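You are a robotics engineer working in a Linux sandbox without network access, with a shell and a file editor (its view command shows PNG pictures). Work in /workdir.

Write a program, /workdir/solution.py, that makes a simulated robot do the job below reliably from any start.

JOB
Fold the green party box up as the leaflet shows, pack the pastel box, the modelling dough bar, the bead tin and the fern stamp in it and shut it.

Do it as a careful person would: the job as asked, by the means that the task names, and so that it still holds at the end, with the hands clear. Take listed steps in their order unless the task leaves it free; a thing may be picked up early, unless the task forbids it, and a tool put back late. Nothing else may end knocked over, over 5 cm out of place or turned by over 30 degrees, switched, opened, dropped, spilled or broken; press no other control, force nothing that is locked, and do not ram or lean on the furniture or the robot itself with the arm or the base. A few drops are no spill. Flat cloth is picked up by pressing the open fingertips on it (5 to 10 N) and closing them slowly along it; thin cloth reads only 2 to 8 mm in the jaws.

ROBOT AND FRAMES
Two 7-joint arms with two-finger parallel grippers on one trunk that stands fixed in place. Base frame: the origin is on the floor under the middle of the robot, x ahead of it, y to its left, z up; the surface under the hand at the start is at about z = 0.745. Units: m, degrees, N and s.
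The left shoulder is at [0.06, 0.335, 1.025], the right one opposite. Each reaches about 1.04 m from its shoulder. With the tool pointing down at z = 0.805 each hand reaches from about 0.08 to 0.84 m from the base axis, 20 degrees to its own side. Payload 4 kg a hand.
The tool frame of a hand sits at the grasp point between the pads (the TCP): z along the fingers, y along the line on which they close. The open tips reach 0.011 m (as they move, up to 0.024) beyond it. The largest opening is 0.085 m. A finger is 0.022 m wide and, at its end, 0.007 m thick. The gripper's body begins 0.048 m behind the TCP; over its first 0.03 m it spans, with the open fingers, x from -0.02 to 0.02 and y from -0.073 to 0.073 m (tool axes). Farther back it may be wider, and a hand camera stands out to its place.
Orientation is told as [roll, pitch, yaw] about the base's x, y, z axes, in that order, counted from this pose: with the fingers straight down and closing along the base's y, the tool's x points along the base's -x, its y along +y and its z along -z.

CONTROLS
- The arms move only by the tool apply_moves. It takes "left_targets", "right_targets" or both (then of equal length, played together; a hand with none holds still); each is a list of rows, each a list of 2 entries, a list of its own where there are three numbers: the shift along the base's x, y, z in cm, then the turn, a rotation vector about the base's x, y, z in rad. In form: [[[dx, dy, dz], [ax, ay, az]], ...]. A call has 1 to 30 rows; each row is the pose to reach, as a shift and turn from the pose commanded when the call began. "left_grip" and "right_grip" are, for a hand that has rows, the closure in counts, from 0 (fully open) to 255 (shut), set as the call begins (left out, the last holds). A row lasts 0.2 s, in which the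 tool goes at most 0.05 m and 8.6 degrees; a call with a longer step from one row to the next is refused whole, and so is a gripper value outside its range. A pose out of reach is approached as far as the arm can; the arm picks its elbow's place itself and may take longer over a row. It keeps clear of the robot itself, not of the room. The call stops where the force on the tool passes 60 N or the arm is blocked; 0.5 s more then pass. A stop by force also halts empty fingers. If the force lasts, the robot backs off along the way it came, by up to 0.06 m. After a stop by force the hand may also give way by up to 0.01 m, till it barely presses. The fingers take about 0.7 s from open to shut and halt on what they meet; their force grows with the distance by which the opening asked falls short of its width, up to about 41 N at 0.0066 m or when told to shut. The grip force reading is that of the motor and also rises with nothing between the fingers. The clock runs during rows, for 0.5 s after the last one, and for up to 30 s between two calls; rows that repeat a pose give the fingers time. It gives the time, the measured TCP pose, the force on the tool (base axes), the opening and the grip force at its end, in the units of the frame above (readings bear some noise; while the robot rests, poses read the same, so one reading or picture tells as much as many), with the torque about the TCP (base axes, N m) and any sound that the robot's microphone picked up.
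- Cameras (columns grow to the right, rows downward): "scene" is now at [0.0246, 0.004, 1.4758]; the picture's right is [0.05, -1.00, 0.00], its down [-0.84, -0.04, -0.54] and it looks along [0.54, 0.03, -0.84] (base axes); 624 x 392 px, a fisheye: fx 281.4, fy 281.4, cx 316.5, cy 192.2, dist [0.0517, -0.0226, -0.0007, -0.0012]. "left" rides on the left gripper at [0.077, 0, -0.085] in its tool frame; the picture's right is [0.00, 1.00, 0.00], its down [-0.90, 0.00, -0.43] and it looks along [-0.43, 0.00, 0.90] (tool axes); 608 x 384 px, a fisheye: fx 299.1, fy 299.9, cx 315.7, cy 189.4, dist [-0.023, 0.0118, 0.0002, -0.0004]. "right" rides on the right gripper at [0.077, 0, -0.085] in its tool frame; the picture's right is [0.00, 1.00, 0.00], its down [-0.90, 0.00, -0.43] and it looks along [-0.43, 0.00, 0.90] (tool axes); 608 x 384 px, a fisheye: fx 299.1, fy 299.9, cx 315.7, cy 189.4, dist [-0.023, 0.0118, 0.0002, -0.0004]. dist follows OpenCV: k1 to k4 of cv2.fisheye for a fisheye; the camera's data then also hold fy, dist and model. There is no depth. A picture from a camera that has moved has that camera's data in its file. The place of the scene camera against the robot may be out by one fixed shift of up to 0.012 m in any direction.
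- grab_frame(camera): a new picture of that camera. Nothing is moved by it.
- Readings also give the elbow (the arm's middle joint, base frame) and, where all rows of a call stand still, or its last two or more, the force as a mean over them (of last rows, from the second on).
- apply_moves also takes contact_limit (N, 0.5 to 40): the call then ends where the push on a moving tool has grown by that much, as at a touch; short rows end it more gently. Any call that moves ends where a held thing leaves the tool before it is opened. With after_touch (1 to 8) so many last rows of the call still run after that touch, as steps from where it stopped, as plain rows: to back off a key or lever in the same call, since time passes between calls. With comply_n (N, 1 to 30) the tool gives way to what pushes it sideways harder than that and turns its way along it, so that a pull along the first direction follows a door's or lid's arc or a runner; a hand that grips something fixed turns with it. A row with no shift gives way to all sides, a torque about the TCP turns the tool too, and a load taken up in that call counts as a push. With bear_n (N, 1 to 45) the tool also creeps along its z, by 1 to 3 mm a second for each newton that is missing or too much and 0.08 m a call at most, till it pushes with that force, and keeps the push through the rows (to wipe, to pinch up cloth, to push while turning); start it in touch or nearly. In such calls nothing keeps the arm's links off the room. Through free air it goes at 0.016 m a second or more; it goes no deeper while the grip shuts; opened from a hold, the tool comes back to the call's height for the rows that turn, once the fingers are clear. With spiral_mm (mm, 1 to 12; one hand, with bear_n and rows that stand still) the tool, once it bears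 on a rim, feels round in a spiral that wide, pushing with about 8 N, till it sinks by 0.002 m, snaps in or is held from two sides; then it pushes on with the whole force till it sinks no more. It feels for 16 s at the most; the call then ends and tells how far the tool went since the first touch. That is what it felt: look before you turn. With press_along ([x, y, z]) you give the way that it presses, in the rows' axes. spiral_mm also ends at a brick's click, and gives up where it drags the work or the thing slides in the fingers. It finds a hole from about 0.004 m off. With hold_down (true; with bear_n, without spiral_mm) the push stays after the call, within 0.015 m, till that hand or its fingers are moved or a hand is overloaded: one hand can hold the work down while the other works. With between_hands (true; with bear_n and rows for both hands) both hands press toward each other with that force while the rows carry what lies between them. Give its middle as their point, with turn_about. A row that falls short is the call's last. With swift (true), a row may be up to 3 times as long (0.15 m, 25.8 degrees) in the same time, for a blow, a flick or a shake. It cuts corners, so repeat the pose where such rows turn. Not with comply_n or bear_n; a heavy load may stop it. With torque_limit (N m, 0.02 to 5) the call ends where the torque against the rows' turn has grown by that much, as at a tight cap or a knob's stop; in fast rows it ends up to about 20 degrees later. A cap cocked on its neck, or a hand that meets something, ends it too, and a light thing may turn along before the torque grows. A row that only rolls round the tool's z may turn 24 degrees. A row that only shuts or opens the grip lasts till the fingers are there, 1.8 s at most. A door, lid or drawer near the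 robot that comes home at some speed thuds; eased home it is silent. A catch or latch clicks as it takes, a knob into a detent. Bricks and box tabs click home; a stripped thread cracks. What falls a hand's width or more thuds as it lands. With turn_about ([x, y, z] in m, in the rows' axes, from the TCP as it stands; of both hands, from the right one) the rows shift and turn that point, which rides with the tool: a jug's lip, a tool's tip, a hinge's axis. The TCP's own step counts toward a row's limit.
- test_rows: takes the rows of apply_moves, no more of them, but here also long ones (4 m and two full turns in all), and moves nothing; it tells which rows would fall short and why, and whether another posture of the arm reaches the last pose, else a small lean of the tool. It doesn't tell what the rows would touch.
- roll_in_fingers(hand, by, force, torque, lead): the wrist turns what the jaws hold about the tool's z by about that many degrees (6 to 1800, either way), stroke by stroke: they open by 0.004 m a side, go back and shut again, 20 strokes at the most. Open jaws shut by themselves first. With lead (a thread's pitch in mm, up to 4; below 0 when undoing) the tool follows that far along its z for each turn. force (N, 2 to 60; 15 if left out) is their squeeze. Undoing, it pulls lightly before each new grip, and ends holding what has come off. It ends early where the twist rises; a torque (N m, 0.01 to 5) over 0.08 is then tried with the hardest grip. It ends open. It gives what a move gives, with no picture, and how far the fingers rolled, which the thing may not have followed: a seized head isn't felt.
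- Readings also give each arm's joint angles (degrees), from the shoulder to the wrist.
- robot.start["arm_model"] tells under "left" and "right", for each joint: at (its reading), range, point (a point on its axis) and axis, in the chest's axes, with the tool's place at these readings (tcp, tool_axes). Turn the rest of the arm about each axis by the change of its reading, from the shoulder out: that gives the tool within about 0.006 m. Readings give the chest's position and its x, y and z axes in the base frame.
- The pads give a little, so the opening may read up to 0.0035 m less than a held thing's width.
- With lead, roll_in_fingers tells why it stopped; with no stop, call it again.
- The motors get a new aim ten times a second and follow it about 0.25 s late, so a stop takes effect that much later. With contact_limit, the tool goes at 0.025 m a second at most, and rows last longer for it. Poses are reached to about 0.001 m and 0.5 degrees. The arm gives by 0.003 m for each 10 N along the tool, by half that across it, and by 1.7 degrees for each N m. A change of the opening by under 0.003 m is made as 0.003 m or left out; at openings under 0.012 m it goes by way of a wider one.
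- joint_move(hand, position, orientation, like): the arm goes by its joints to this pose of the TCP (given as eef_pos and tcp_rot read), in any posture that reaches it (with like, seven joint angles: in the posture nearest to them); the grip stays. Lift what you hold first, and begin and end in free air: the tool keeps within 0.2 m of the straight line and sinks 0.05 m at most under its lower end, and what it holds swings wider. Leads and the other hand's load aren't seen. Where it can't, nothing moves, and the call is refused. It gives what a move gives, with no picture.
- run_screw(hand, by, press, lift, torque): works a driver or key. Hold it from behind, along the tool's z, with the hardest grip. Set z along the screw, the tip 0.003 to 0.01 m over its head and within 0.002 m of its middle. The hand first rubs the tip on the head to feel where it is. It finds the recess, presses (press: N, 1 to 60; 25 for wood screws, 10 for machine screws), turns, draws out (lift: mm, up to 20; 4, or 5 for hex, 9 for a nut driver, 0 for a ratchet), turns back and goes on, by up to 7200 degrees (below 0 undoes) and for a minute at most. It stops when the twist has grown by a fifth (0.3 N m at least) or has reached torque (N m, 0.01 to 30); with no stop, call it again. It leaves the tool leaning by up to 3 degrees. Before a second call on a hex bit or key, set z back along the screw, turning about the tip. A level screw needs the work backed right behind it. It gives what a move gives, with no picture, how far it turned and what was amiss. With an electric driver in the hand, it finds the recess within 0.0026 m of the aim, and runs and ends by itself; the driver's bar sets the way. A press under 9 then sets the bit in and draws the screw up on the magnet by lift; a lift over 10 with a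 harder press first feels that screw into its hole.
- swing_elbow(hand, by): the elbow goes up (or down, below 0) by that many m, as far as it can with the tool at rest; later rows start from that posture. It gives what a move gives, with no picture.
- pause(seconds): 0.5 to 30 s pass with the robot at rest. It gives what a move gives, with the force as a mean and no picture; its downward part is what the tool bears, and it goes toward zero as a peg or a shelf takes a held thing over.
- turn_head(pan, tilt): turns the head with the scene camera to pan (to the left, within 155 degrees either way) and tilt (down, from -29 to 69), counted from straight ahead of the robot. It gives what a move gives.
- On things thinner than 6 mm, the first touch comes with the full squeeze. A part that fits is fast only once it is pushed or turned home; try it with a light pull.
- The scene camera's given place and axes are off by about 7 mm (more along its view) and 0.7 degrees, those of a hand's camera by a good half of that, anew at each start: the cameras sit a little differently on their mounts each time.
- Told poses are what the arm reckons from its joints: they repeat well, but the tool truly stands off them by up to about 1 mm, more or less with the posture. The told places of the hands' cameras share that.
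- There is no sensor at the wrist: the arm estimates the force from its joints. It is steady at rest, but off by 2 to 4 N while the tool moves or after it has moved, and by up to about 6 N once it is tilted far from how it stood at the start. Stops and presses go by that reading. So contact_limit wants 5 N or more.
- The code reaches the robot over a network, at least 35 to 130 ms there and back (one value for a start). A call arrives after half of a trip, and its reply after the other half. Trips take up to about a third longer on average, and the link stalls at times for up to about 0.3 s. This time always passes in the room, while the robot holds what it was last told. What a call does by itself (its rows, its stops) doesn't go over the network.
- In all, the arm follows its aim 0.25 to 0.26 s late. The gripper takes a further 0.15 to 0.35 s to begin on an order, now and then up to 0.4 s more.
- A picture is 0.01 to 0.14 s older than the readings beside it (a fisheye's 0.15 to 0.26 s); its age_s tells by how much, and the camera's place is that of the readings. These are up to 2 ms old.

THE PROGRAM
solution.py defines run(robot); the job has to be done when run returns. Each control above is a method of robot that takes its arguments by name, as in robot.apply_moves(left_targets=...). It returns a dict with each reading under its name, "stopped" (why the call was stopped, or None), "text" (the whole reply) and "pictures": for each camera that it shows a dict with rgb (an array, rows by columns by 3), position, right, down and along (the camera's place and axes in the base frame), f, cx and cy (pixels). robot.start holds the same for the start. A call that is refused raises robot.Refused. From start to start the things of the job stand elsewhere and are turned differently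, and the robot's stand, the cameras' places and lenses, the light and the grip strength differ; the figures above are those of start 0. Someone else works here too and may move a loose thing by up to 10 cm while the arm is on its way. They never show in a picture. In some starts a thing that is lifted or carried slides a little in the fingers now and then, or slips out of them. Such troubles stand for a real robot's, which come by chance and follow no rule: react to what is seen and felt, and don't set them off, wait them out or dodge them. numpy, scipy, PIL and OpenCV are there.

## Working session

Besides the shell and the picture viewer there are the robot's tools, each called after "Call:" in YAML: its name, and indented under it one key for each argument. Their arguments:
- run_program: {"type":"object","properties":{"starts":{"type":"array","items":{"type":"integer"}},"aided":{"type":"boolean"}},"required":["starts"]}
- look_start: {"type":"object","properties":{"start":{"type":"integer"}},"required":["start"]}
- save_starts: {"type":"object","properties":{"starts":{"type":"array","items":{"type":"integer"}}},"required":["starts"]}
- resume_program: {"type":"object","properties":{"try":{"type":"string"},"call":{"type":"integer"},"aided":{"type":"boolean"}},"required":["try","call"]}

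Start 0 reads:
clock: 0.0
left_eef_pos: [0.4238, 0.1781, 1.0815]
left_tcp_rot: [0.0, 0.0, 0.0]
left_force: [0.0, 0.0, 0.0]
left_wrist_torque: [0.0, 0.0, 0.0]
left_width: 0.0853
left_finger_force: 0.2
left_joint angles: [3.5, 13.0, -24.3, 86.4, 5.4, 81.8, 152.0]
left_elbow: [0.1519, 0.3299, 1.435]
right_eef_pos: [0.5061, -0.1988, 1.0146]
right_tcp_rot: [0.1, 0.0, 0.0]
right_force: [0.0, 0.0, 0.0]
right_wrist_torque: [0.0, 0.0, 0.0]
right_width: 0.0853
right_finger_force: 0.0
right_joint angles: [-14.5, 31.2, -51.0, 82.3, 24.3, 77.9, 142.6]
right_elbow: [0.265, -0.391, 1.3869]
chest position: [-0.0001, -0.0001, 1.0248]
chest axes: [[1.0, 0.0, 0.0], [0.0, 1.0, 0.0], [0.0, 0.0, 1.0]]
head pan, tilt: [2.8, 57.2]
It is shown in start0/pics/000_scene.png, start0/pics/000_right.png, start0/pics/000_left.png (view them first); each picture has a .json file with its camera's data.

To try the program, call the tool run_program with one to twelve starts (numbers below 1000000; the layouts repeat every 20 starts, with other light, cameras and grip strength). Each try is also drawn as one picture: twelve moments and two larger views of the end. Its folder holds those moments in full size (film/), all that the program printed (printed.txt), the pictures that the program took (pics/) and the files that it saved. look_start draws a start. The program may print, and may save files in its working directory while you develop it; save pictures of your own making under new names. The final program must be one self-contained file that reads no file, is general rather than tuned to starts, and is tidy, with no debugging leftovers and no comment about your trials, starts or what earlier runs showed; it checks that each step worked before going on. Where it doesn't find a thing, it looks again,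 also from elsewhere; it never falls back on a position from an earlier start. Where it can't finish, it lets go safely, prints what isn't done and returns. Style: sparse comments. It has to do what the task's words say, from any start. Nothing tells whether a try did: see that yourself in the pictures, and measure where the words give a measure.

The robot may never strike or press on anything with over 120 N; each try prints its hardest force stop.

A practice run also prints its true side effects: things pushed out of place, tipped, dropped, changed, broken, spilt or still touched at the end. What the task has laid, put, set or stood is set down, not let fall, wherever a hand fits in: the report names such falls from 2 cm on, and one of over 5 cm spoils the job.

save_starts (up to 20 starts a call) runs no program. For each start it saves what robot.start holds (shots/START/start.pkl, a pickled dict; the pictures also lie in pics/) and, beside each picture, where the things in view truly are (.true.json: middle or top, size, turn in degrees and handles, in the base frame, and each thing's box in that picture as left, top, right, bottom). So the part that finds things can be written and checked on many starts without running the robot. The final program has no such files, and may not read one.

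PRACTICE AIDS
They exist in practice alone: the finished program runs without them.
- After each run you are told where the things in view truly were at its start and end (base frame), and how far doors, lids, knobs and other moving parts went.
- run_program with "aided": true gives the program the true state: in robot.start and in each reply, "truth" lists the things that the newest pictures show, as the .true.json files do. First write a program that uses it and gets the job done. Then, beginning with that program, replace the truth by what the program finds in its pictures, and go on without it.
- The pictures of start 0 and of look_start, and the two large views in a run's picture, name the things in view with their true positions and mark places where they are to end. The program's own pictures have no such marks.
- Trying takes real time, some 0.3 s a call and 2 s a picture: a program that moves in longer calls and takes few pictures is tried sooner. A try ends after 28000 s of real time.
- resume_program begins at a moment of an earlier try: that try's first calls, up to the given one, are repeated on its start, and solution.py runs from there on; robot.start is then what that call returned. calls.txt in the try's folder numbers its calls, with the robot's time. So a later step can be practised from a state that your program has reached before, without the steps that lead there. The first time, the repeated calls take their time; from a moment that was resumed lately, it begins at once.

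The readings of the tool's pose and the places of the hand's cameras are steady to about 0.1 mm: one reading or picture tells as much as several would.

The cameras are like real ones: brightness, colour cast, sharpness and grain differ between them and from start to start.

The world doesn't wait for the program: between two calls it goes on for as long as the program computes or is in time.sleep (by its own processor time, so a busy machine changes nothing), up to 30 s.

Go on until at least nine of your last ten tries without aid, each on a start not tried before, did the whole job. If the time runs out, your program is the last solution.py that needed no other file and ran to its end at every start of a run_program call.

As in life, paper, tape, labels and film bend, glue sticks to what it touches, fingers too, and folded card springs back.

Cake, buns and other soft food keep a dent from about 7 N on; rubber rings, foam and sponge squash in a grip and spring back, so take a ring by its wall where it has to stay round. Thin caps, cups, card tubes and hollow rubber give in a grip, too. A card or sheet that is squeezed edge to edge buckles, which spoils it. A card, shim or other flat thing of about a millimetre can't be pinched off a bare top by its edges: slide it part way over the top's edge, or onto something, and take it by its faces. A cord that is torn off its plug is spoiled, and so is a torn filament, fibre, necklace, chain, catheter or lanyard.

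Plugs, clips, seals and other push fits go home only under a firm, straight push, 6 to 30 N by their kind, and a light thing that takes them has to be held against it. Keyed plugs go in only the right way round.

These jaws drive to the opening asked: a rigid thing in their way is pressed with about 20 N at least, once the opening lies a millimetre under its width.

```bash
cd /workdir; ls -laR . | head -60; nproc; free -g; python3 -V; pip list 2>/dev/null | head -80
```

```text
.:
total 16
drwxr-xr-x  4 agent agent 4096 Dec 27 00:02 .
drwxr-xr-x 22 root  root  4096 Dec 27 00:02 ..
drwxr-xr-x  2 agent agent 4096 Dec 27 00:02 pics
drwxr-xr-x  3 agent agent 4096 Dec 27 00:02 start0

./pics:
total 8
drwxr-xr-x 2 agent agent 4096 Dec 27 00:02 .
drwxr-xr-x 4 agent agent 4096 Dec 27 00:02 ..

./start0:
total 12
drwxr-xr-x 3 agent agent 4096 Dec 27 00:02 .
drwxr-xr-x 4 agent agent 4096 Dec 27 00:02 ..
drwxr-xr-x 2 agent agent 4096 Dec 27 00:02 pics

./start0/pics:
total 1148
drwxr-xr-x 2 agent agent   4096 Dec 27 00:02 .
drwxr-xr-x 3 agent agent   4096 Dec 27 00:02 ..
-rw-r--r-- 1 agent agent    270 Jan  1  1970 000_left.json
-rw-r--r-- 1 agent agent 392136 Jan  1  1970 000_left.png
-rw-r--r-- 1 agent agent    270 Jan  1  1970 000_right.json
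-rw-r--r-- 1 agent agent 379970 Jan  1  1970 000_right.png
-rw-r--r-- 1 agent agent    275 Jan  1  1970 000_scene.json
-rw-r--r-- 1 agent agent 377216 Jan  1  1970 000_scene.png
2
               total        used        free      shared  buff/cache   available
Mem:               3           0           3           0           0           3
Swap:              0           0           0
Python 3.13.15
```

View /workdir/start0/pics/000_scene.png

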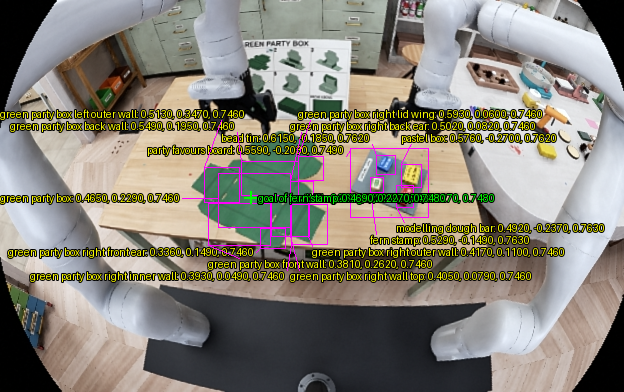

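View /workdir/start0/pics/000_right.png

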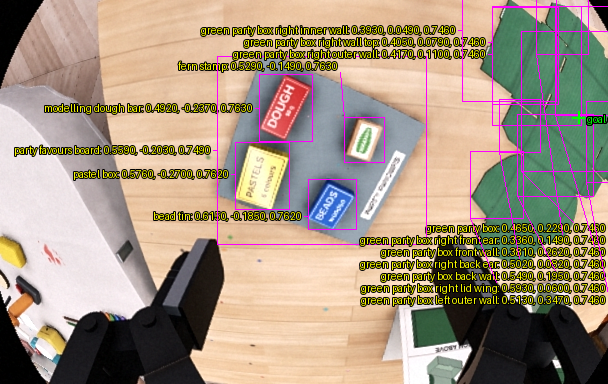

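View /workdir/start0/pics/000_left.png

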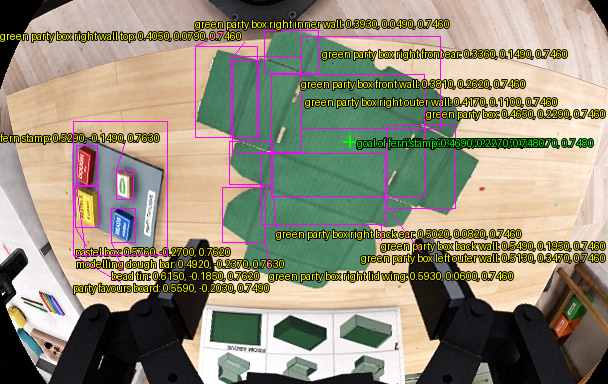

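Call:
save_starts:
  starts: [0,1,2,3,4,5,6,7,8,9,10,11,12,13,14,15,16,17,18,19]

```text
shots/0: start.pkl, pics/000_scene.true.json, pics/000_right.true.json, pics/000_left.true.json
shots/1: start.pkl, pics/000_scene.true.json, pics/000_right.true.json, pics/000_left.true.json
shots/2: start.pkl, pics/000_scene.true.json, pics/000_right.true.json, pics/000_left.true.json
shots/3: start.pkl, pics/000_scene.true.json, pics/000_right.true.json, pics/000_left.true.json
shots/4: start.pkl, pics/000_scene.true.json, pics/000_right.true.json, pics/000_left.true.json
shots/5: start.pkl, pics/000_scene.true.json, pics/000_right.true.json, pics/000_left.true.json
shots/6: start.pkl, pics/000_scene.true.json, pics/000_right.true.json, pics/000_left.true.json
shots/7: start.pkl, pics/000_scene.true.json, pics/000_right.true.json, pics/000_left.true.json
shots/8: start.pkl, pics/000_scene.true.json, pics/000_right.true.json, pics/000_left.true.json
shots/9: start.pkl, pics/000_scene.true.json, pics/000_right.true.json, pics/000_left.true.json
shots/10: start.pkl, pics/000_scene.true.json, pics/000_right.true.json, pics/000_left.true.json
shots/11: start.pkl, pics/000_scene.true.json, pics/000_right.true.json, pics/000_left.true.json
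shots/12: start.pkl, pics/000_scene.true.json, pics/000_right.true.json, pics/000_left.true.json
shots/13: start.pkl, pics/000_scene.true.json, pics/000_right.true.json, pics/000_left.true.json
shots/14: start.pkl, pics/000_scene.true.json, pics/000_right.true.json, pics/000_left.true.json
shots/15: start.pkl, pics/000_scene.true.json, pics/000_right.true.json, pics/000_left.true.json
shots/16: start.pkl, pics/000_scene.true.json, pics/000_right.true.json, pics/000_left.true.json
shots/17: start.pkl, pics/000_scene.true.json, pics/000_right.true.json, pics/000_left.true.json
shots/18: start.pkl, pics/000_scene.true.json, pics/000_right.true.json, pics/000_left.true.json
shots/19: start.pkl, pics/000_scene.true.json, pics/000_right.true.json, pics/000_left.true.json
```

```bash
cd /workdir; cat start0/pics/*.json; python3 -c "
import numpy, scipy, cv2, PIL; print(numpy.__version__, scipy.__version__, cv2.__version__, PIL.__version__)
try:
  import matplotlib; print('mpl')
except Exception as e: print(e)
"; which gcc g++ cc
```

```text
{"position": [0.3469, 0.1774, 1.1659], "right": [0.0006, 1.0, 0.0018], "down": [0.9022, -0.0013, 0.4313], "along": [0.4313, 0.0014, -0.9022], "f": 299.1, "cx": 315.7, "cy": 189.4, "fy": 299.9, "dist": [-0.023, 0.0118, 0.0002, -0.0004], "model": "fisheye", "age_s": 0.17}{"position": [0.4294, -0.1989, 1.099], "right": [0.0003, 1.0, 0.0025], "down": [0.9018, -0.0013, 0.4323], "along": [0.4323, 0.0021, -0.9018], "f": 299.1, "cx": 315.7, "cy": 189.4, "fy": 299.9, "dist": [-0.023, 0.0118, 0.0002, -0.0004], "model": "fisheye", "age_s": 0.22}{"position": [0.0246, 0.004, 1.4758], "right": [0.0495, -0.9988, 0.0], "down": [-0.8393, -0.0416, -0.5421], "along": [0.5414, 0.0268, -0.8403], "f": 281.4, "cx": 316.5, "cy": 192.2, "fy": 281.4, "dist": [0.0517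, -0.0226, -0.0007, -0.0012], "model": "fisheye", "age_s": 0.174}2.3.5 1.16.1 4.12.0 12.3.0
No module named 'matplotlib'which: no gcc in (/usr/local/sbin:/usr/local/bin:/usr/sbin:/usr/bin:/sbin:/bin)
which: no g++ in (/usr/local/sbin:/usr/local/bin:/usr/sbin:/usr/bin:/sbin:/bin)
which: no cc in (/usr/local/sbin:/usr/local/bin:/usr/sbin:/usr/bin:/sbin:/bin)
```

```bash
cd /workdir; ls shots/0 shots/0/pics; cat shots/0/pics/000_scene.true.json; echo; python3 -c "
import pickle
s=pickle.load(open('shots/0/start.pkl','rb'))
for k,v in s.items():
    if k=='pictures':
        for c,p in v.items(): print(c,{a:(b if a!='rgb' else b.shape) for a,b in p.items()})
    else: print(k, ':', v)
"
```

```text
shots/0:
pics
start.pkl

shots/0/pics:
000_left.json
000_left.png
000_left.true.json
000_right.json
000_right.png
000_right.true.json
000_scene.json
000_scene.png
000_scene.true.json
{"time_s": 0.0, "things": [{"name": "green party box", "centre": [0.465, 0.229, 0.746], "size": [0.196, 0.123, 0.003], "yaw": -112.0, "tilt": 0, "foot_top_z": [0.745, 0.748], "box": [218, 173, 290, 227]}, {"name": "pastel box", "centre": [0.576, -0.27, 0.762], "size": [0.072, 0.048, 0.017], "yaw": 160.0, "tilt": 0, "foot_top_z": [0.754, 0.771], "box": [401, 164, 421, 187]}, {"name": "green party box inside", "top": [0.469, 0.227, 0.748], "size": [0.152, 0.096], "yaw": -112.0}, {"name": "modelling dough bar", "centre": [0.492, -0.237, 0.763], "size": [0.066, 0.032, 0.018], "yaw": 153.0, "tilt": 0, "foot_top_z": [0.754, 0.772], "box": [396, 185, 413, 207]}, {"name": "bead tin", "centre": [0.615, -0.185, 0.762], "size": [0.056, 0.04, 0.017], "yaw": 152.0, "tilt": 0, "foot_top_z": [0.754, 0.771], "box": [376, 155, 395, 174]}, {"name": "fern stamp", "centre": [0.529, -0.149, 0.763], "size": [0.044, 0.03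, 0.018], "yaw": 163.0, "tilt": 0, "foot_top_z": [0.754, 0.772], "box": [370, 177, 383, 192]}, {"name": "party favours board", "centre": [0.559, -0.203, 0.749], "size": [0.19, 0.21, 0.009], "yaw": 157.0, "tilt": 0, "foot_top_z": [0.745, 0.754], "box": [350, 148, 428, 217]}, {"name": "green party box right outer wall", "centre": [0.417, 0.11, 0.746], "moves": "turns", "axis": [-0.93, 0.37, 0.0], "pivot": [0.428, 0.137, 0.746], "now": 0.0, "shut_open": [90.0, 0.0], "box": [271, 195, 308, 236]}, {"name": "green party box right front ear", "centre": [0.336, 0.149, 0.746], "handles": [[0.331, 0.127, 0.746]], "moves": "turns", "axis": [-0.93, 0.37, 0.0], "pivot": [0.344, 0.175, 0.746], "now": -0.0, "shut_open": [90.0, 0.0], "box": [260, 228, 285, 248]}, {"name": "green party box front wall", "centre": [0.381, 0.262, 0.746], "moves": "turns", "axis": [0.37, 0.93, 0.0], "pivot": [0.408, 0.252, 0.746], "now": 0.0, "shut_open": [90.0, 0.0], "box": [208, 203, 270, 245]}, {"name": "green party box right wall top", "centre": [0.405, 0.079, 0.746], "moves": "turns", "axis": [-0.93, 0.37, 0.0], "pivot": [0.406, 0.083, 0.746], "now": 0.0, "shut_open": [90.0, 0.0], "box": [290, 204, 309, 236]}, {"name": "green party box right back ear", "centre": [0.502, 0.082, 0.746], "handles": [[0.49, 0.063, 0.746]], "moves": "turns", "axis": [-0.93, 0.37, 0.0], "pivot": [0.515, 0.106, 0.746], "now": 0.0, "shut_open": [90.0, 0.0], "box": [290, 181, 313, 201]}, {"name": "green party box back wall", "centre": [0.549, 0.195, 0.746], "moves": "turns", "axis": [-0.37, -0.93, 0.0], "pivot": [0.522, 0.206, 0.746], "now": -0.0, "shut_open": [90.0, 0.0], "box": [241, 161, 298, 195]}, {"name": "green party box right inner wall", "centre": [0.393, 0.049, 0.746], "handles": [[0.385, 0.03, 0.746]], "moves": "turns",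 "axis": [-0.93, 0.37, 0.0], "pivot": [0.404, 0.076, 0.746], "now": 0.0, "shut_open": [90.0, 0.0], "box": [291, 204, 327, 244]}, {"name": "green party box right lid wing", "centre": [0.593, 0.06, 0.746], "handles": [[0.598, 0.036, 0.746]], "moves": "turns", "axis": [-0.93, 0.37, 0.0], "pivot": [0.598, 0.081, 0.746], "now": 0.0, "shut_open": [90.0, 0.0], "box": [298, 156, 323, 180]}, {"name": "green party box left outer wall", "centre": [0.513, 0.347, 0.746], "moves": "turns", "axis": [0.93, -0.37, 0.0], "pivot": [0.502, 0.32, 0.746], "now": 0.0, "shut_open": [90.0, 0.0], "box": [204, 167, 239, 202]}]}
stopped : None
text : clock: 0.0
left_eef_pos: [0.4238, 0.1781, 1.0815]
left_tcp_rot: [0.0, 0.0, 0.0]
left_force: [0.0, 0.0, 0.0]
left_wrist_torque: [0.0, 0.0, 0.0]
left_width: 0.0853
left_finger_force: 0.2
left_joint angles: [3.5, 13.0, -24.3, 86.4, 5.4, 81.8, 152.0]
left_elbow: [0.1519, 0.3299, 1.435]
right_eef_pos: [0.5061, -0.1988, 1.0146]
right_tcp_rot: [0.1, 0.0, 0.0]
right_force: [0.0, 0.0, 0.0]
right_wrist_torque: [0.0, 0.0, 0.0]
right_width: 0.0853
right_finger_force: 0.0
right_joint angles: [-14.5, 31.2, -51.0, 82.3, 24.3, 77.9, 142.6]
right_elbow: [0.265, -0.391, 1.3869]
chest position: [-0.0001, -0.0001, 1.0248]
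chest axes: [[1.0, 0.0, 0.0], [0.0, 1.0, 0.0], [0.0, 0.0, 1.0]]
head pan, tilt: [2.8, 57.2]
clock : 0.0
left_eef_pos : [0.4238, 0.1781, 1.0815]
left_tcp_rot : [0.0, 0.0, 0.0]
left_force : [0.0, 0.0, 0.0]
left_wrist_torque : [0.0, 0.0, 0.0]
left_width : 0.0853
left_finger_force : 0.2
left_joint angles : [3.5, 13.0, -24.3, 86.4, 5.4, 81.8, 152.0]
left_elbow : [0.1519, 0.3299, 1.435]
right_eef_pos : [0.5061, -0.1988, 1.0146]
right_tcp_rot : [0.1, 0.0, 0.0]
right_force : [0.0, 0.0, 0.0]
right_wrist_torque : [0.0, 0.0, 0.0]
right_width : 0.0853
right_finger_force : 0.0
right_joint angles : [-14.5, 31.2, -51.0, 82.3, 24.3, 77.9, 142.6]
right_elbow : [0.265, -0.391, 1.3869]
chest position : [-0.0001, -0.0001, 1.0248]
chest axes : [[1.0, 0.0, 0.0], [0.0, 1.0, 0.0], [0.0, 0.0, 1.0]]
head pan, tilt : [2.8, 57.2]
scene {'position': array([0.0246, 0.004 , 1.4758]), 'right': array([ 0.0495, -0.9988,  0.    ]), 'down': array([-0.8393, -0.0416, -0.5421]), 'along': array([ 0.5414,  0.0268, -0.8403]), 'f': 281.4, 'cx': 316.5, 'cy': 192.2, 'fy': 281.4, 'dist': array([ 0.0517, -0.0226, -0.0007, -0.0012]), 'model': 'fisheye', 'age_s': 0.174, 'rgb': (392, 624, 3)}
right {'position': array([ 0.4294, -0.1989,  1.099 ]), 'right': array([3.0e-04, 1.0e+00, 2.5e-03]), 'down': array([ 0.9018, -0.0013,  0.4323]), 'along': array([ 0.4323,  0.0021, -0.9018]), 'f': 299.1, 'cx': 315.7, 'cy': 189.4, 'fy': 299.9, 'dist': array([-0.023 ,  0.0118,  0.0002, -0.0004]), 'model': 'fisheye', 'age_s': 0.22, 'rgb': (384, 608, 3)}
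left {'position': array([0.3469, 0.1774, 1.1659]), 'right': array([6.0e-04, 1.0e+00, 1.8e-03]), 'down': array([ 0.9022, -0.0013,  0.4313]), 'along': array([ 0.4313,  0.0014, -0.9022]), 'f': 299.1, 'cx': 315.7, 'cy': 189.4, 'fy': 299.9, 'dist': array([-0.023 ,  0.0118,  0.0002, -0.0004]), 'model': 'fisheye', 'age_s': 0.17, 'rgb': (384, 608, 3)}
arm_model : {'left': {'at': [3.5, 13.03, -24.33, 86.35, 5.39, 81.82, 151.96], 'range': [[-175.0, 175.0], [-126.0, 126.0], [-175.0, 175.0], [2.0, 145.0], [-175.0, 175.0], [-117.0, 117.0], [-175.0, 175.0]], 'point': [[0.06, 0.33, -0.1284], [0.0603, 0.3354, 0.0], [0.1081, 0.3388, 0.205], [0.1525, 0.3303, 0.4105], [0.3316, 0.2277, 0.3813], [0.4241, 0.1782, 0.3662], [0.4239, 0.1781, 0.1987]], 'axis': [[0.0, 0.0, -1.0], [0.0611, 0.9981, 0.0], [0.225, -0.0138, 0.9743], [0.4562, 0.885, -0.0929], [0.8735, -0.4653, -0.143], [0.4702, 0.8826, 0.0001], [-0.0006, 0.0004, -1.0]], 'slides': [False, False, False, False, False, False, False], 'tcp': [0.4238, 0.1782, 0.0567], 'tool_axes': [[-1.0, 0.0002, 0.0006], [0.0002, 1.0, 0.0004], [-0.0006, 0.0004, -1.0]]}, 'right': {'at': [-14.52, 31.23, -51.0, 82.29, 24.3, 77.9, 142.58], 'range': [[-175.0, 175.0], [-126.0, 126.0], [-175.0, 175.0], [2.0, 145.0], [-175.0, 175.0], [-117.0, 117.0], [-175.0, 175.0]], 'point': [[0.06, -0.33, -0.1284], [0.0587, -0.3352, 0.0], [0.1626, -0.3687, 0.1799], [0.2651, -0.3911, 0.3624], [0.4239, -0.2623, 0.3214], [0.5061, -0.1992, 0.2993], [0.5061, -0.1989, 0.1319]], 'axis': [[0.0, 0.0, 1.0], [0.2507, 0.9681, 0.0], [-0.5019, 0.13, -0.8551], [-0.4855, 0.7758, 0.4029], [-0.7766, -0.5944, 0.2086], [-0.6077, 0.7942, 0.0004], [-0.0005, -0.001, 1.0]], 'slides': [False, False, False, False, False, False, False], 'tcp': [0.5062, -0.1987, -0.0102], 'tool_axes': [[-1.0, 0.0, -0.0005],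 [0.0, 1.0, 0.001], [0.0005, 0.001, -1.0]]}}
```

```bash
cd /workdir; python3 -c "
from PIL import Image
import pickle
s=pickle.load(open('shots/0/start.pkl','rb'))
im=Image.fromarray(s['pictures']['scene']['rgb']); im.crop((170,20,450,260)).resize((1400,1200),Image.LANCZOS).save('pics/a.png')
im=Image.fromarray(s['pictures']['left']['rgb']); im.crop((170,0,500,384)).resize((1155,1344),Image.LANCZOS).save('pics/b.png')
"
```

```text
(no output)
```

View /workdir/pics/a.png

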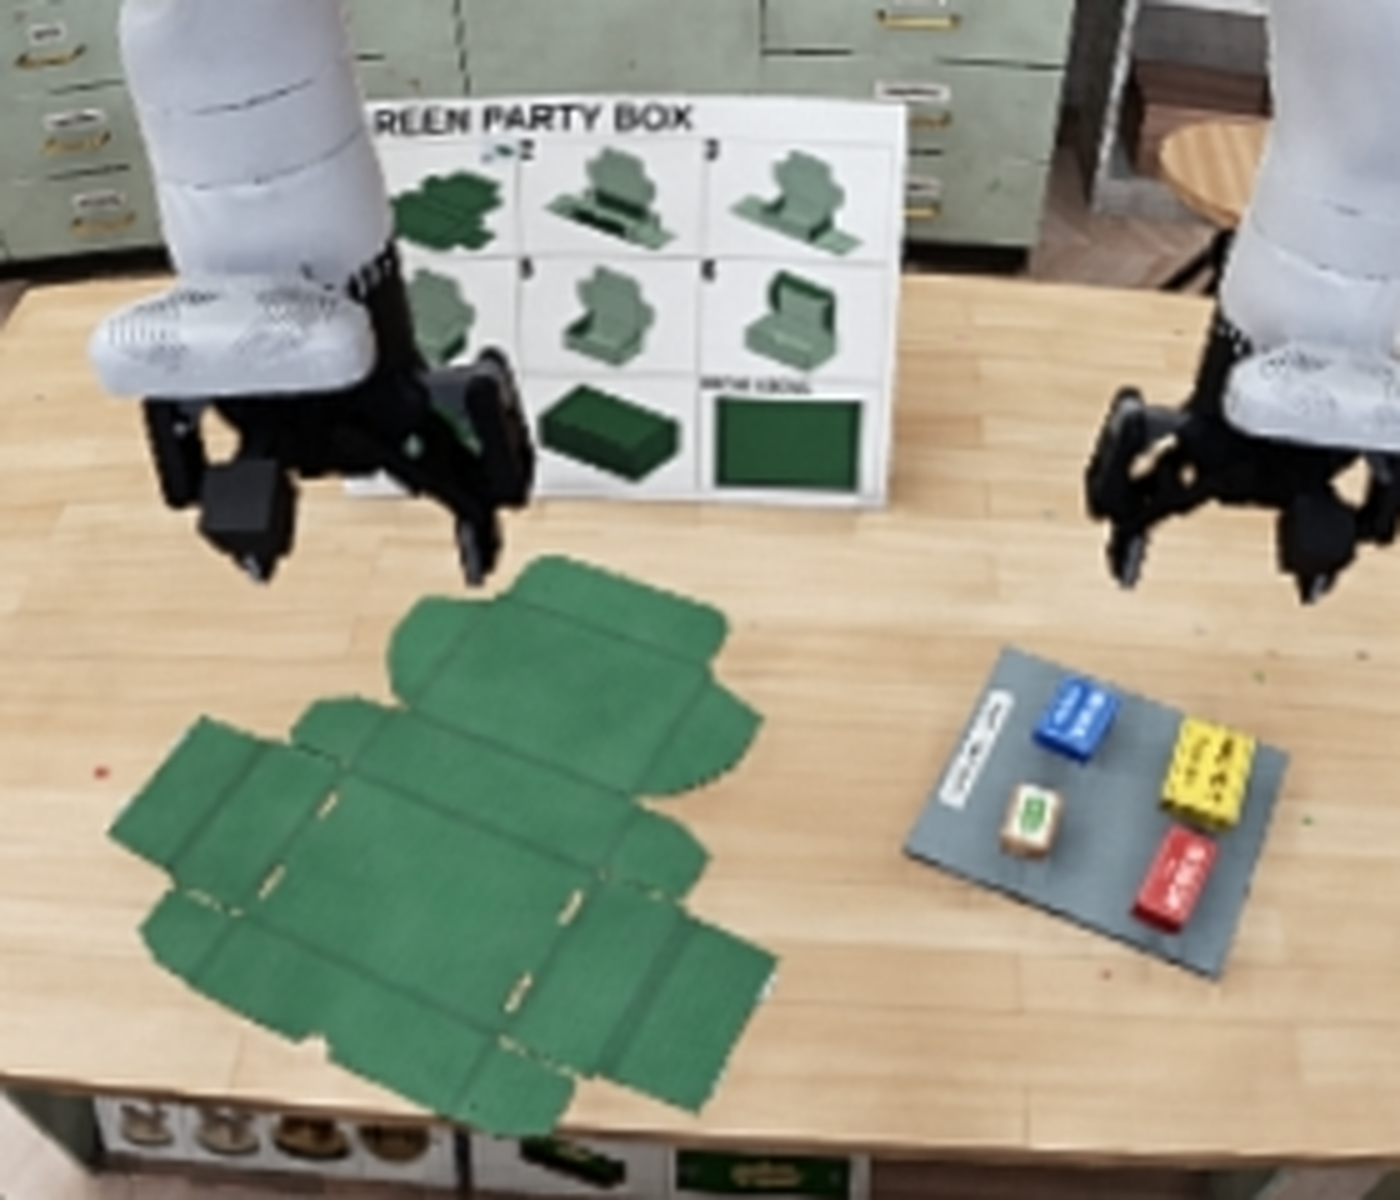

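View /workdir/pics/b.png

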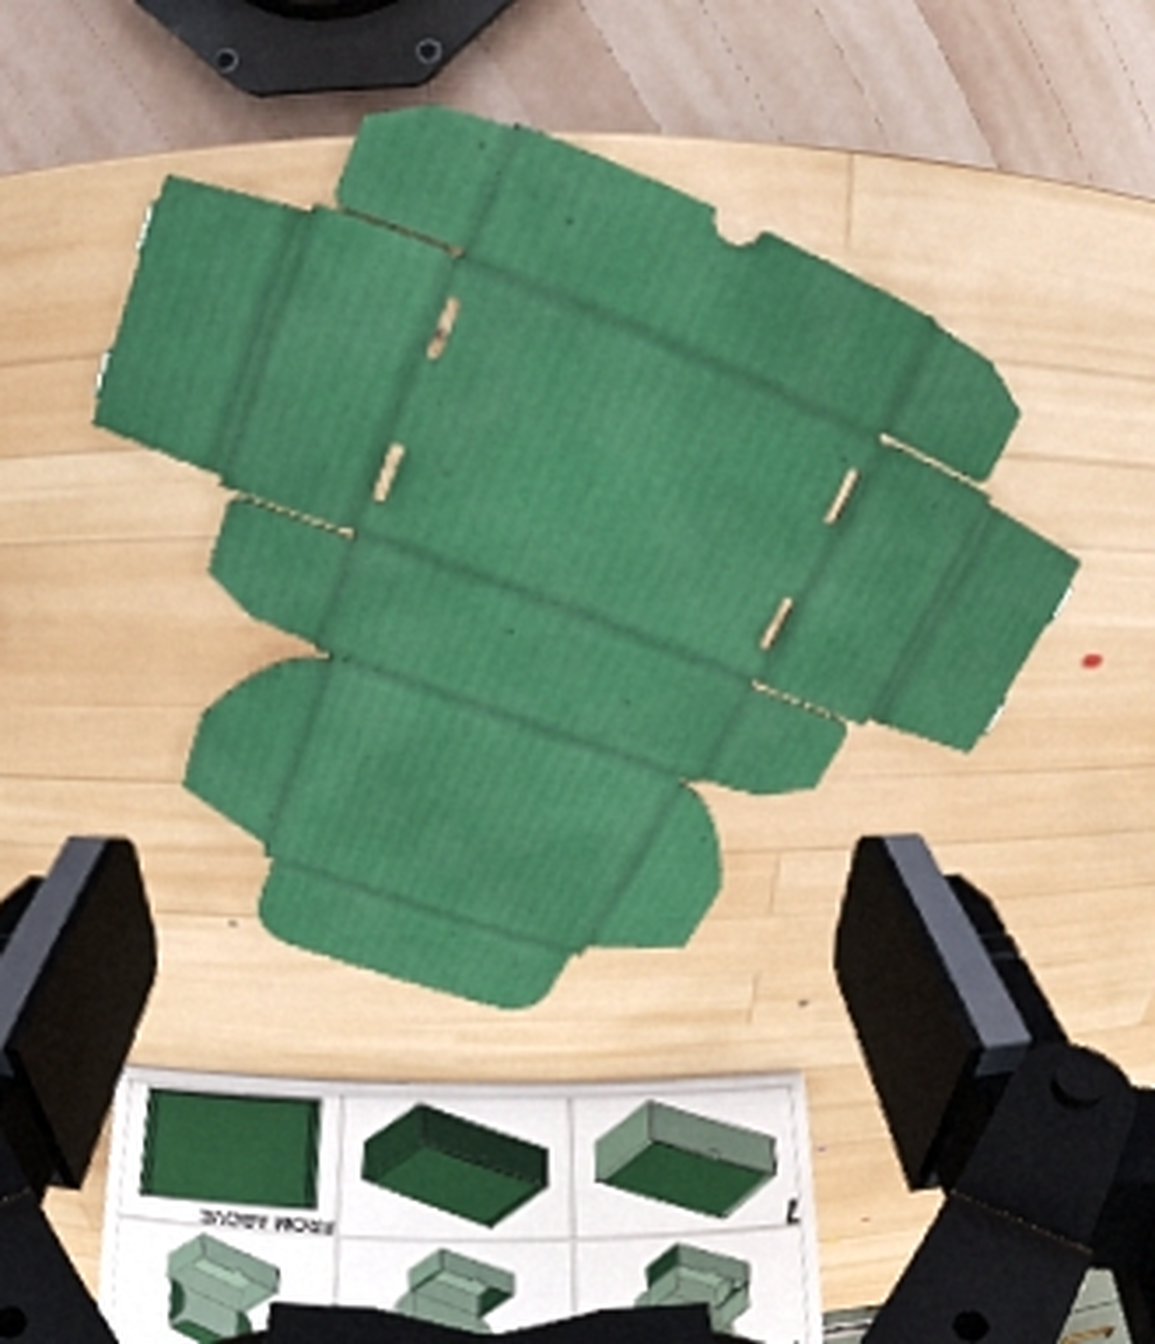

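```bash
cd /workdir; python3 -c "
from PIL import Image
import pickle, json
for part in range(2):
  W=Image.new('RGB',(624*3,392*4))
  for i in range(10):
    n=part*10+i
    s=pickle.load(open(f'shots/{n}/start.pkl','rb'))
    W.paste(Image.fromarray(s['pictures']['scene']['rgb']),((i%3)*624,(i//3)*392))
  W.save(f'pics/all{part}.png')
for n in range(20):
    T={}
    for c in ['scene','left','right']:
        for t in json.load(open(f'shots/{n}/pics/000_{c}.true.json'))['things']: T[t['name']]=t
    print(n, len(T))
    for k,t in T.items():
        if 'size' in t: print('   ',k,t.get('centre',t.get('top')),t['size'],t['yaw'],t.get('foot_top_z'))
"
```

```text
0 16
    green party box [0.465, 0.229, 0.746] [0.196, 0.123, 0.003] -112.0 [0.745, 0.748]
    pastel box [0.576, -0.27, 0.762] [0.072, 0.048, 0.017] 160.0 [0.754, 0.771]
    green party box inside [0.469, 0.227, 0.748] [0.152, 0.096] -112.0 None
    modelling dough bar [0.492, -0.237, 0.763] [0.066, 0.032, 0.018] 153.0 [0.754, 0.772]
    bead tin [0.615, -0.185, 0.762] [0.056, 0.04, 0.017] 152.0 [0.754, 0.771]
    fern stamp [0.529, -0.149, 0.763] [0.044, 0.03, 0.018] 163.0 [0.754, 0.772]
    party favours board [0.559, -0.203, 0.749] [0.19, 0.21, 0.009] 157.0 [0.745, 0.754]
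1 16
    green party box [0.525, 0.122, 0.746] [0.196, 0.123, 0.003] -31.0 [0.745, 0.748]
    pastel box [0.519, -0.328, 0.762] [0.072, 0.048, 0.017] -174.0 [0.754, 0.771]
    green party box inside [0.527, 0.125, 0.748] [0.152, 0.096] -31.0 None
    modelling dough bar [0.43, -0.336, 0.763] [0.066, 0.032, 0.018] 179.0 [0.754, 0.772]
    bead tin [0.517, -0.235, 0.762] [0.056, 0.04, 0.017] 178.0 [0.754, 0.771]
    fern stamp [0.424, -0.24, 0.763] [0.044, 0.03, 0.018] -171.0 [0.754, 0.772]
    party favours board [0.474, -0.275, 0.749] [0.19, 0.21, 0.009] -177.0 [0.745, 0.754]
2 16
    green party box [0.482, 0.126, 0.746] [0.196, 0.123, 0.003] -30.0 [0.745, 0.748]
    pastel box [0.468, -0.28, 0.762] [0.072, 0.048, 0.017] 52.0 [0.754, 0.771]
    green party box inside [0.484, 0.129, 0.748] [0.152, 0.096] -30.0 None
    modelling dough bar [0.525, -0.21, 0.763] [0.066, 0.032, 0.018] 45.0 [0.754, 0.772]
    bead tin [0.536, -0.343, 0.762] [0.056, 0.04, 0.017] 44.0 [0.754, 0.771]
    fern stamp [0.598, -0.273, 0.763] [0.044, 0.03, 0.018] 55.0 [0.754, 0.772]
    party favours board [0.537, -0.284, 0.749] [0.19, 0.21, 0.009] 49.0 [0.745, 0.754]
3 16
    green party box [0.486, 0.32, 0.746] [0.196, 0.123, 0.003] -170.0 [0.745, 0.748]
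    pastel box [0.494, -0.185, 0.762] [0.072, 0.048, 0.017] 115.0 [0.754, 0.771]
    green party box inside [0.487, 0.316, 0.748] [0.152, 0.096] -170.0 None
    modelling dough bar [0.458, -0.102, 0.763] [0.066, 0.032, 0.018] 108.0 [0.754, 0.772]
    bead tin [0.582, -0.153, 0.762] [0.056, 0.04, 0.017] 107.0 [0.754, 0.771]
    fern stamp [0.547, -0.067, 0.763] [0.044, 0.03, 0.018] 118.0 [0.754, 0.772]
    party favours board [0.53, -0.125, 0.749] [0.19, 0.21, 0.009] 112.0 [0.745, 0.754]
4 16
    green party box [0.412, 0.331, 0.746] [0.196, 0.123, 0.003] -67.0 [0.745, 0.748]
    pastel box [0.579, -0.038, 0.762] [0.072, 0.048, 0.017] -141.0 [0.754, 0.771]
    green party box inside [0.415, 0.333, 0.748] [0.152, 0.096] -67.0 None
    modelling dough bar [0.508, -0.093, 0.763] [0.066, 0.032, 0.018] -148.0 [0.754, 0.772]
    bead tin [0.527, 0.039, 0.762] [0.056, 0.04, 0.017] -149.0 [0.754, 0.771]
    fern stamp [0.452, -0.015, 0.763] [0.044, 0.03, 0.018] -138.0 [0.754, 0.772]
    party favours board [0.513, -0.018, 0.749] [0.19, 0.21, 0.009] -144.0 [0.745, 0.754]
5 14
    green party box [0.573, 0.339, 0.746] [0.196, 0.123, 0.003] -87.0 [0.745, 0.748]
    pastel box [0.65, -0.081, 0.762] [0.072, 0.048, 0.017] -51.0 [0.754, 0.771]
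    green party box inside [0.577, 0.339, 0.748] [0.152, 0.096] -87.0 None
    modelling dough bar [0.705, -0.153, 0.763] [0.066, 0.032, 0.018] -58.0 [0.754, 0.772]
    bead tin [0.573, -0.133, 0.762] [0.056, 0.04, 0.017] -59.0 [0.754, 0.771]
    fern stamp [0.627, -0.209, 0.763] [0.044, 0.03, 0.018] -48.0 [0.754, 0.772]
6 16
    green party box [0.497, 0.204, 0.746] [0.196, 0.123, 0.003] -79.0 [0.745, 0.748]
    pastel box [0.651, -0.175, 0.762] [0.072, 0.048, 0.017] -146.0 [0.754, 0.771]
    green party box inside [0.501, 0.205, 0.748] [0.152, 0.096] -79.0 None
    modelling dough bar [0.576, -0.223, 0.763] [0.066, 0.032, 0.018] -153.0 [0.754, 0.772]
    bead tin [0.607, -0.093, 0.762] [0.056, 0.04, 0.017] -154.0 [0.754, 0.771]
    fern stamp [0.527, -0.141, 0.763] [0.044, 0.03, 0.018] -143.0 [0.754, 0.772]
    party favours board [0.587, -0.149, 0.749] [0.19, 0.21, 0.009] -149.0 [0.745, 0.754]
7 16
    green party box [0.538, 0.245, 0.746] [0.196, 0.123, 0.003] -124.0 [0.745, 0.748]
    pastel box [0.554, -0.205, 0.762] [0.072, 0.048, 0.017] -86.0 [0.754, 0.771]
    green party box inside [0.542, 0.243, 0.748] [0.152, 0.096] -124.0 None
    modelling dough bar [0.558, -0.295, 0.763] [0.066, 0.032, 0.018] -93.0 [0.754, 0.772]
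    bead tin [0.461, -0.203, 0.762] [0.056, 0.04, 0.017] -94.0 [0.754, 0.771]
    fern stamp [0.462, -0.296, 0.763] [0.044, 0.03, 0.018] -83.0 [0.754, 0.772]
    party favours board [0.499, -0.248, 0.749] [0.19, 0.21, 0.009] -89.0 [0.745, 0.754]
8 16
    green party box [0.525, 0.24, 0.746] [0.196, 0.123, 0.003] -97.0 [0.745, 0.748]
    pastel box [0.553, -0.14, 0.762] [0.072, 0.048, 0.017] 81.0 [0.754, 0.771]
    green party box inside [0.529, 0.239, 0.748] [0.152, 0.096] -97.0 None
    modelling dough bar [0.568, -0.051, 0.763] [0.066, 0.032, 0.018] 74.0 [0.754, 0.772]
    bead tin [0.643, -0.162, 0.762] [0.056, 0.04, 0.017] 73.0 [0.754, 0.771]
    fern stamp [0.662, -0.071, 0.763] [0.044, 0.03, 0.018] 84.0 [0.754, 0.772]
    party favours board [0.615, -0.11, 0.749] [0.19, 0.21, 0.009] 78.0 [0.745, 0.754]
9 16
    green party box [0.412, 0.221, 0.746] [0.196, 0.123, 0.003] -91.0 [0.745, 0.748]
    pastel box [0.488, -0.163, 0.762] [0.072, 0.048, 0.017] -135.0 [0.754, 0.771]
    green party box inside [0.416, 0.221, 0.748] [0.152, 0.096] -91.0 None
    modelling dough bar [0.423, -0.225, 0.763] [0.066, 0.032, 0.018] -142.0 [0.754, 0.772]
    bead tin [0.428, -0.091, 0.762] [0.056, 0.04, 0.017] -143.0 [0.754, 0.771]
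    fern stamp [0.359, -0.153, 0.763] [0.044, 0.03, 0.018] -132.0 [0.754, 0.772]
    party favours board [0.42, -0.15, 0.749] [0.19, 0.21, 0.009] -138.0 [0.745, 0.754]
10 16
    green party box [0.398, 0.319, 0.746] [0.196, 0.123, 0.003] -59.0 [0.745, 0.748]
    pastel box [0.54, -0.073, 0.762] [0.072, 0.048, 0.017] -80.0 [0.754, 0.771]
    green party box inside [0.402, 0.321, 0.748] [0.152, 0.096] -59.0 None
    modelling dough bar [0.554, -0.162, 0.763] [0.066, 0.032, 0.018] -87.0 [0.754, 0.772]
    bead tin [0.447, -0.082, 0.762] [0.056, 0.04, 0.017] -88.0 [0.754, 0.771]
    fern stamp [0.458, -0.174, 0.763] [0.044, 0.03, 0.018] -77.0 [0.754, 0.772]
    party favours board [0.49, -0.122, 0.749] [0.19, 0.21, 0.009] -83.0 [0.745, 0.754]
11 16
    green party box [0.397, 0.294, 0.746] [0.196, 0.123, 0.003] -100.0 [0.745, 0.748]
    pastel box [0.444, -0.101, 0.762] [0.072, 0.048, 0.017] -26.0 [0.754, 0.771]
    green party box inside [0.401, 0.294, 0.748] [0.152, 0.096] -100.0 None
    modelling dough bar [0.524, -0.142, 0.763] [0.066, 0.032, 0.018] -33.0 [0.754, 0.772]
    bead tin [0.396, -0.182, 0.762] [0.056, 0.04, 0.017] -34.0 [0.754, 0.771]
    fern stamp [0.478, -0.226, 0.763] [0.044, 0.03, 0.018] -23.0 [0.754, 0.772]
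12 16
    green party box [0.413, 0.293, 0.746] [0.196, 0.123, 0.003] 1.0 [0.745, 0.748]
    pastel box [0.531, -0.136, 0.762] [0.072, 0.048, 0.017] -169.0 [0.754, 0.771]
    green party box inside [0.413, 0.297, 0.748] [0.152, 0.096] 1.0 None
    modelling dough bar [0.442, -0.153, 0.763] [0.066, 0.032, 0.018] -176.0 [0.754, 0.772]
    bead tin [0.52, -0.044, 0.762] [0.056, 0.04, 0.017] -177.0 [0.754, 0.771]
    fern stamp [0.428, -0.058, 0.763] [0.044, 0.03, 0.018] -166.0 [0.754, 0.772]
    party favours board [0.481, -0.088, 0.749] [0.19, 0.21, 0.009] -172.0 [0.745, 0.754]
    party box leaflet [0.827, 0.334, 0.878] [0.42, 0.193, 0.265] -86.0 [0.745, 1.01]
13 16
    green party box [0.448, 0.198, 0.746] [0.196, 0.123, 0.003] -56.0 [0.745, 0.748]
    pastel box [0.336, -0.249, 0.762] [0.072, 0.048, 0.017] 100.0 [0.754, 0.771]
    green party box inside [0.452, 0.2, 0.748] [0.152, 0.096] -56.0 None
    modelling dough bar [0.322, -0.16, 0.763] [0.066, 0.032, 0.018] 93.0 [0.754, 0.772]
    bead tin [0.429, -0.24, 0.762] [0.056, 0.04, 0.017] 92.0 [0.754, 0.771]
    fern stamp [0.417, -0.147, 0.763] [0.044, 0.03, 0.018] 103.0 [0.754, 0.772]
    party favours board [0.385, -0.2, 0.749] [0.19, 0.21, 0.009] 97.0 [0.745, 0.754]
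14 16
    green party box [0.389, 0.16, 0.746] [0.196, 0.123, 0.003] -105.0 [0.745, 0.748]
    pastel box [0.598, -0.128, 0.762] [0.072, 0.048, 0.017] -114.0 [0.754, 0.771]
    green party box inside [0.393, 0.159, 0.748] [0.152, 0.096] -105.0 None
    modelling dough bar [0.56, -0.21, 0.763] [0.066, 0.032, 0.018] -121.0 [0.754, 0.772]
    bead tin [0.516, -0.084, 0.762] [0.056, 0.04, 0.017] -122.0 [0.754, 0.771]
    fern stamp [0.475, -0.167, 0.763] [0.044, 0.03, 0.018] -111.0 [0.754, 0.772]
    party favours board [0.53, -0.141, 0.749] [0.19, 0.21, 0.009] -117.0 [0.745, 0.754]
15 16
    green party box [0.41, 0.113, 0.746] [0.196, 0.123, 0.003] -151.0 [0.745, 0.748]
    pastel box [0.534, -0.346, 0.762] [0.072, 0.048, 0.017] -161.0 [0.754, 0.771]
    green party box inside [0.412, 0.11, 0.748] [0.152, 0.096] -151.0 None
    modelling dough bar [0.449, -0.374, 0.763] [0.066, 0.032, 0.018] -168.0 [0.754, 0.772]
    bead tin [0.512, -0.256, 0.762] [0.056, 0.04, 0.017] -169.0 [0.754, 0.771]
    fern stamp [0.422, -0.282, 0.763] [0.044, 0.03, 0.018] -158.0 [0.754, 0.772]
    party favours board [0.479, -0.305, 0.749] [0.19, 0.21, 0.009] -164.0 [0.745, 0.754]
16 16
    green party box [0.521, 0.26, 0.746] [0.196, 0.123, 0.003] -128.0 [0.745, 0.748]
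    pastel box [0.542, -0.228, 0.762] [0.072, 0.048, 0.017] -172.0 [0.754, 0.771]
    green party box inside [0.524, 0.257, 0.748] [0.152, 0.096] -128.0 None
    modelling dough bar [0.452, -0.24, 0.763] [0.066, 0.032, 0.018] -179.0 [0.754, 0.772]
    bead tin [0.536, -0.136, 0.762] [0.056, 0.04, 0.017] -180.0 [0.754, 0.771]
    fern stamp [0.444, -0.144, 0.763] [0.044, 0.03, 0.018] -169.0 [0.754, 0.772]
    party favours board [0.495, -0.177, 0.749] [0.19, 0.21, 0.009] -175.0 [0.745, 0.754]
17 16
    green party box [0.392, 0.129, 0.746] [0.196, 0.123, 0.003] -85.0 [0.745, 0.748]
    pastel box [0.507, -0.208, 0.762] [0.072, 0.048, 0.017] -103.0 [0.754, 0.771]
    green party box inside [0.396, 0.13, 0.748] [0.152, 0.096] -85.0 None
    modelling dough bar [0.485, -0.296, 0.763] [0.066, 0.032, 0.018] -110.0 [0.754, 0.772]
    bead tin [0.418, -0.18, 0.762] [0.056, 0.04, 0.017] -111.0 [0.754, 0.771]
    fern stamp [0.392, -0.269, 0.763] [0.044, 0.03, 0.018] -100.0 [0.754, 0.772]
    party favours board [0.442, -0.234, 0.749] [0.19, 0.21, 0.009] -106.0 [0.745, 0.754]
18 16
    green party box [0.466, 0.207, 0.746] [0.196, 0.123, 0.003] -107.0 [0.745, 0.748]
    pastel box [0.543, -0.355, 0.762] [0.072, 0.048, 0.017] 162.0 [0.754, 0.771]
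    green party box inside [0.47, 0.205, 0.748] [0.152, 0.096] -107.0 None
    modelling dough bar [0.458, -0.326, 0.763] [0.066, 0.032, 0.018] 155.0 [0.754, 0.772]
    bead tin [0.579, -0.27, 0.762] [0.056, 0.04, 0.017] 154.0 [0.754, 0.771]
    fern stamp [0.492, -0.236, 0.763] [0.044, 0.03, 0.018] 165.0 [0.754, 0.772]
    party favours board [0.523, -0.289, 0.749] [0.19, 0.21, 0.009] 159.0 [0.745, 0.754]
19 16
    green party box [0.453, 0.192, 0.746] [0.196, 0.123, 0.003] -84.0 [0.745, 0.748]
    pastel box [0.511, -0.138, 0.762] [0.072, 0.048, 0.017] -13.0 [0.754, 0.771]
    green party box inside [0.457, 0.193, 0.748] [0.152, 0.096] -84.0 None
    modelling dough bar [0.599, -0.16, 0.763] [0.066, 0.032, 0.018] -20.0 [0.754, 0.772]
    bead tin [0.483, -0.226, 0.762] [0.056, 0.04, 0.017] -21.0 [0.754, 0.771]
    fern stamp [0.572, -0.252, 0.763] [0.044, 0.03, 0.018] -10.0 [0.754, 0.772]
```

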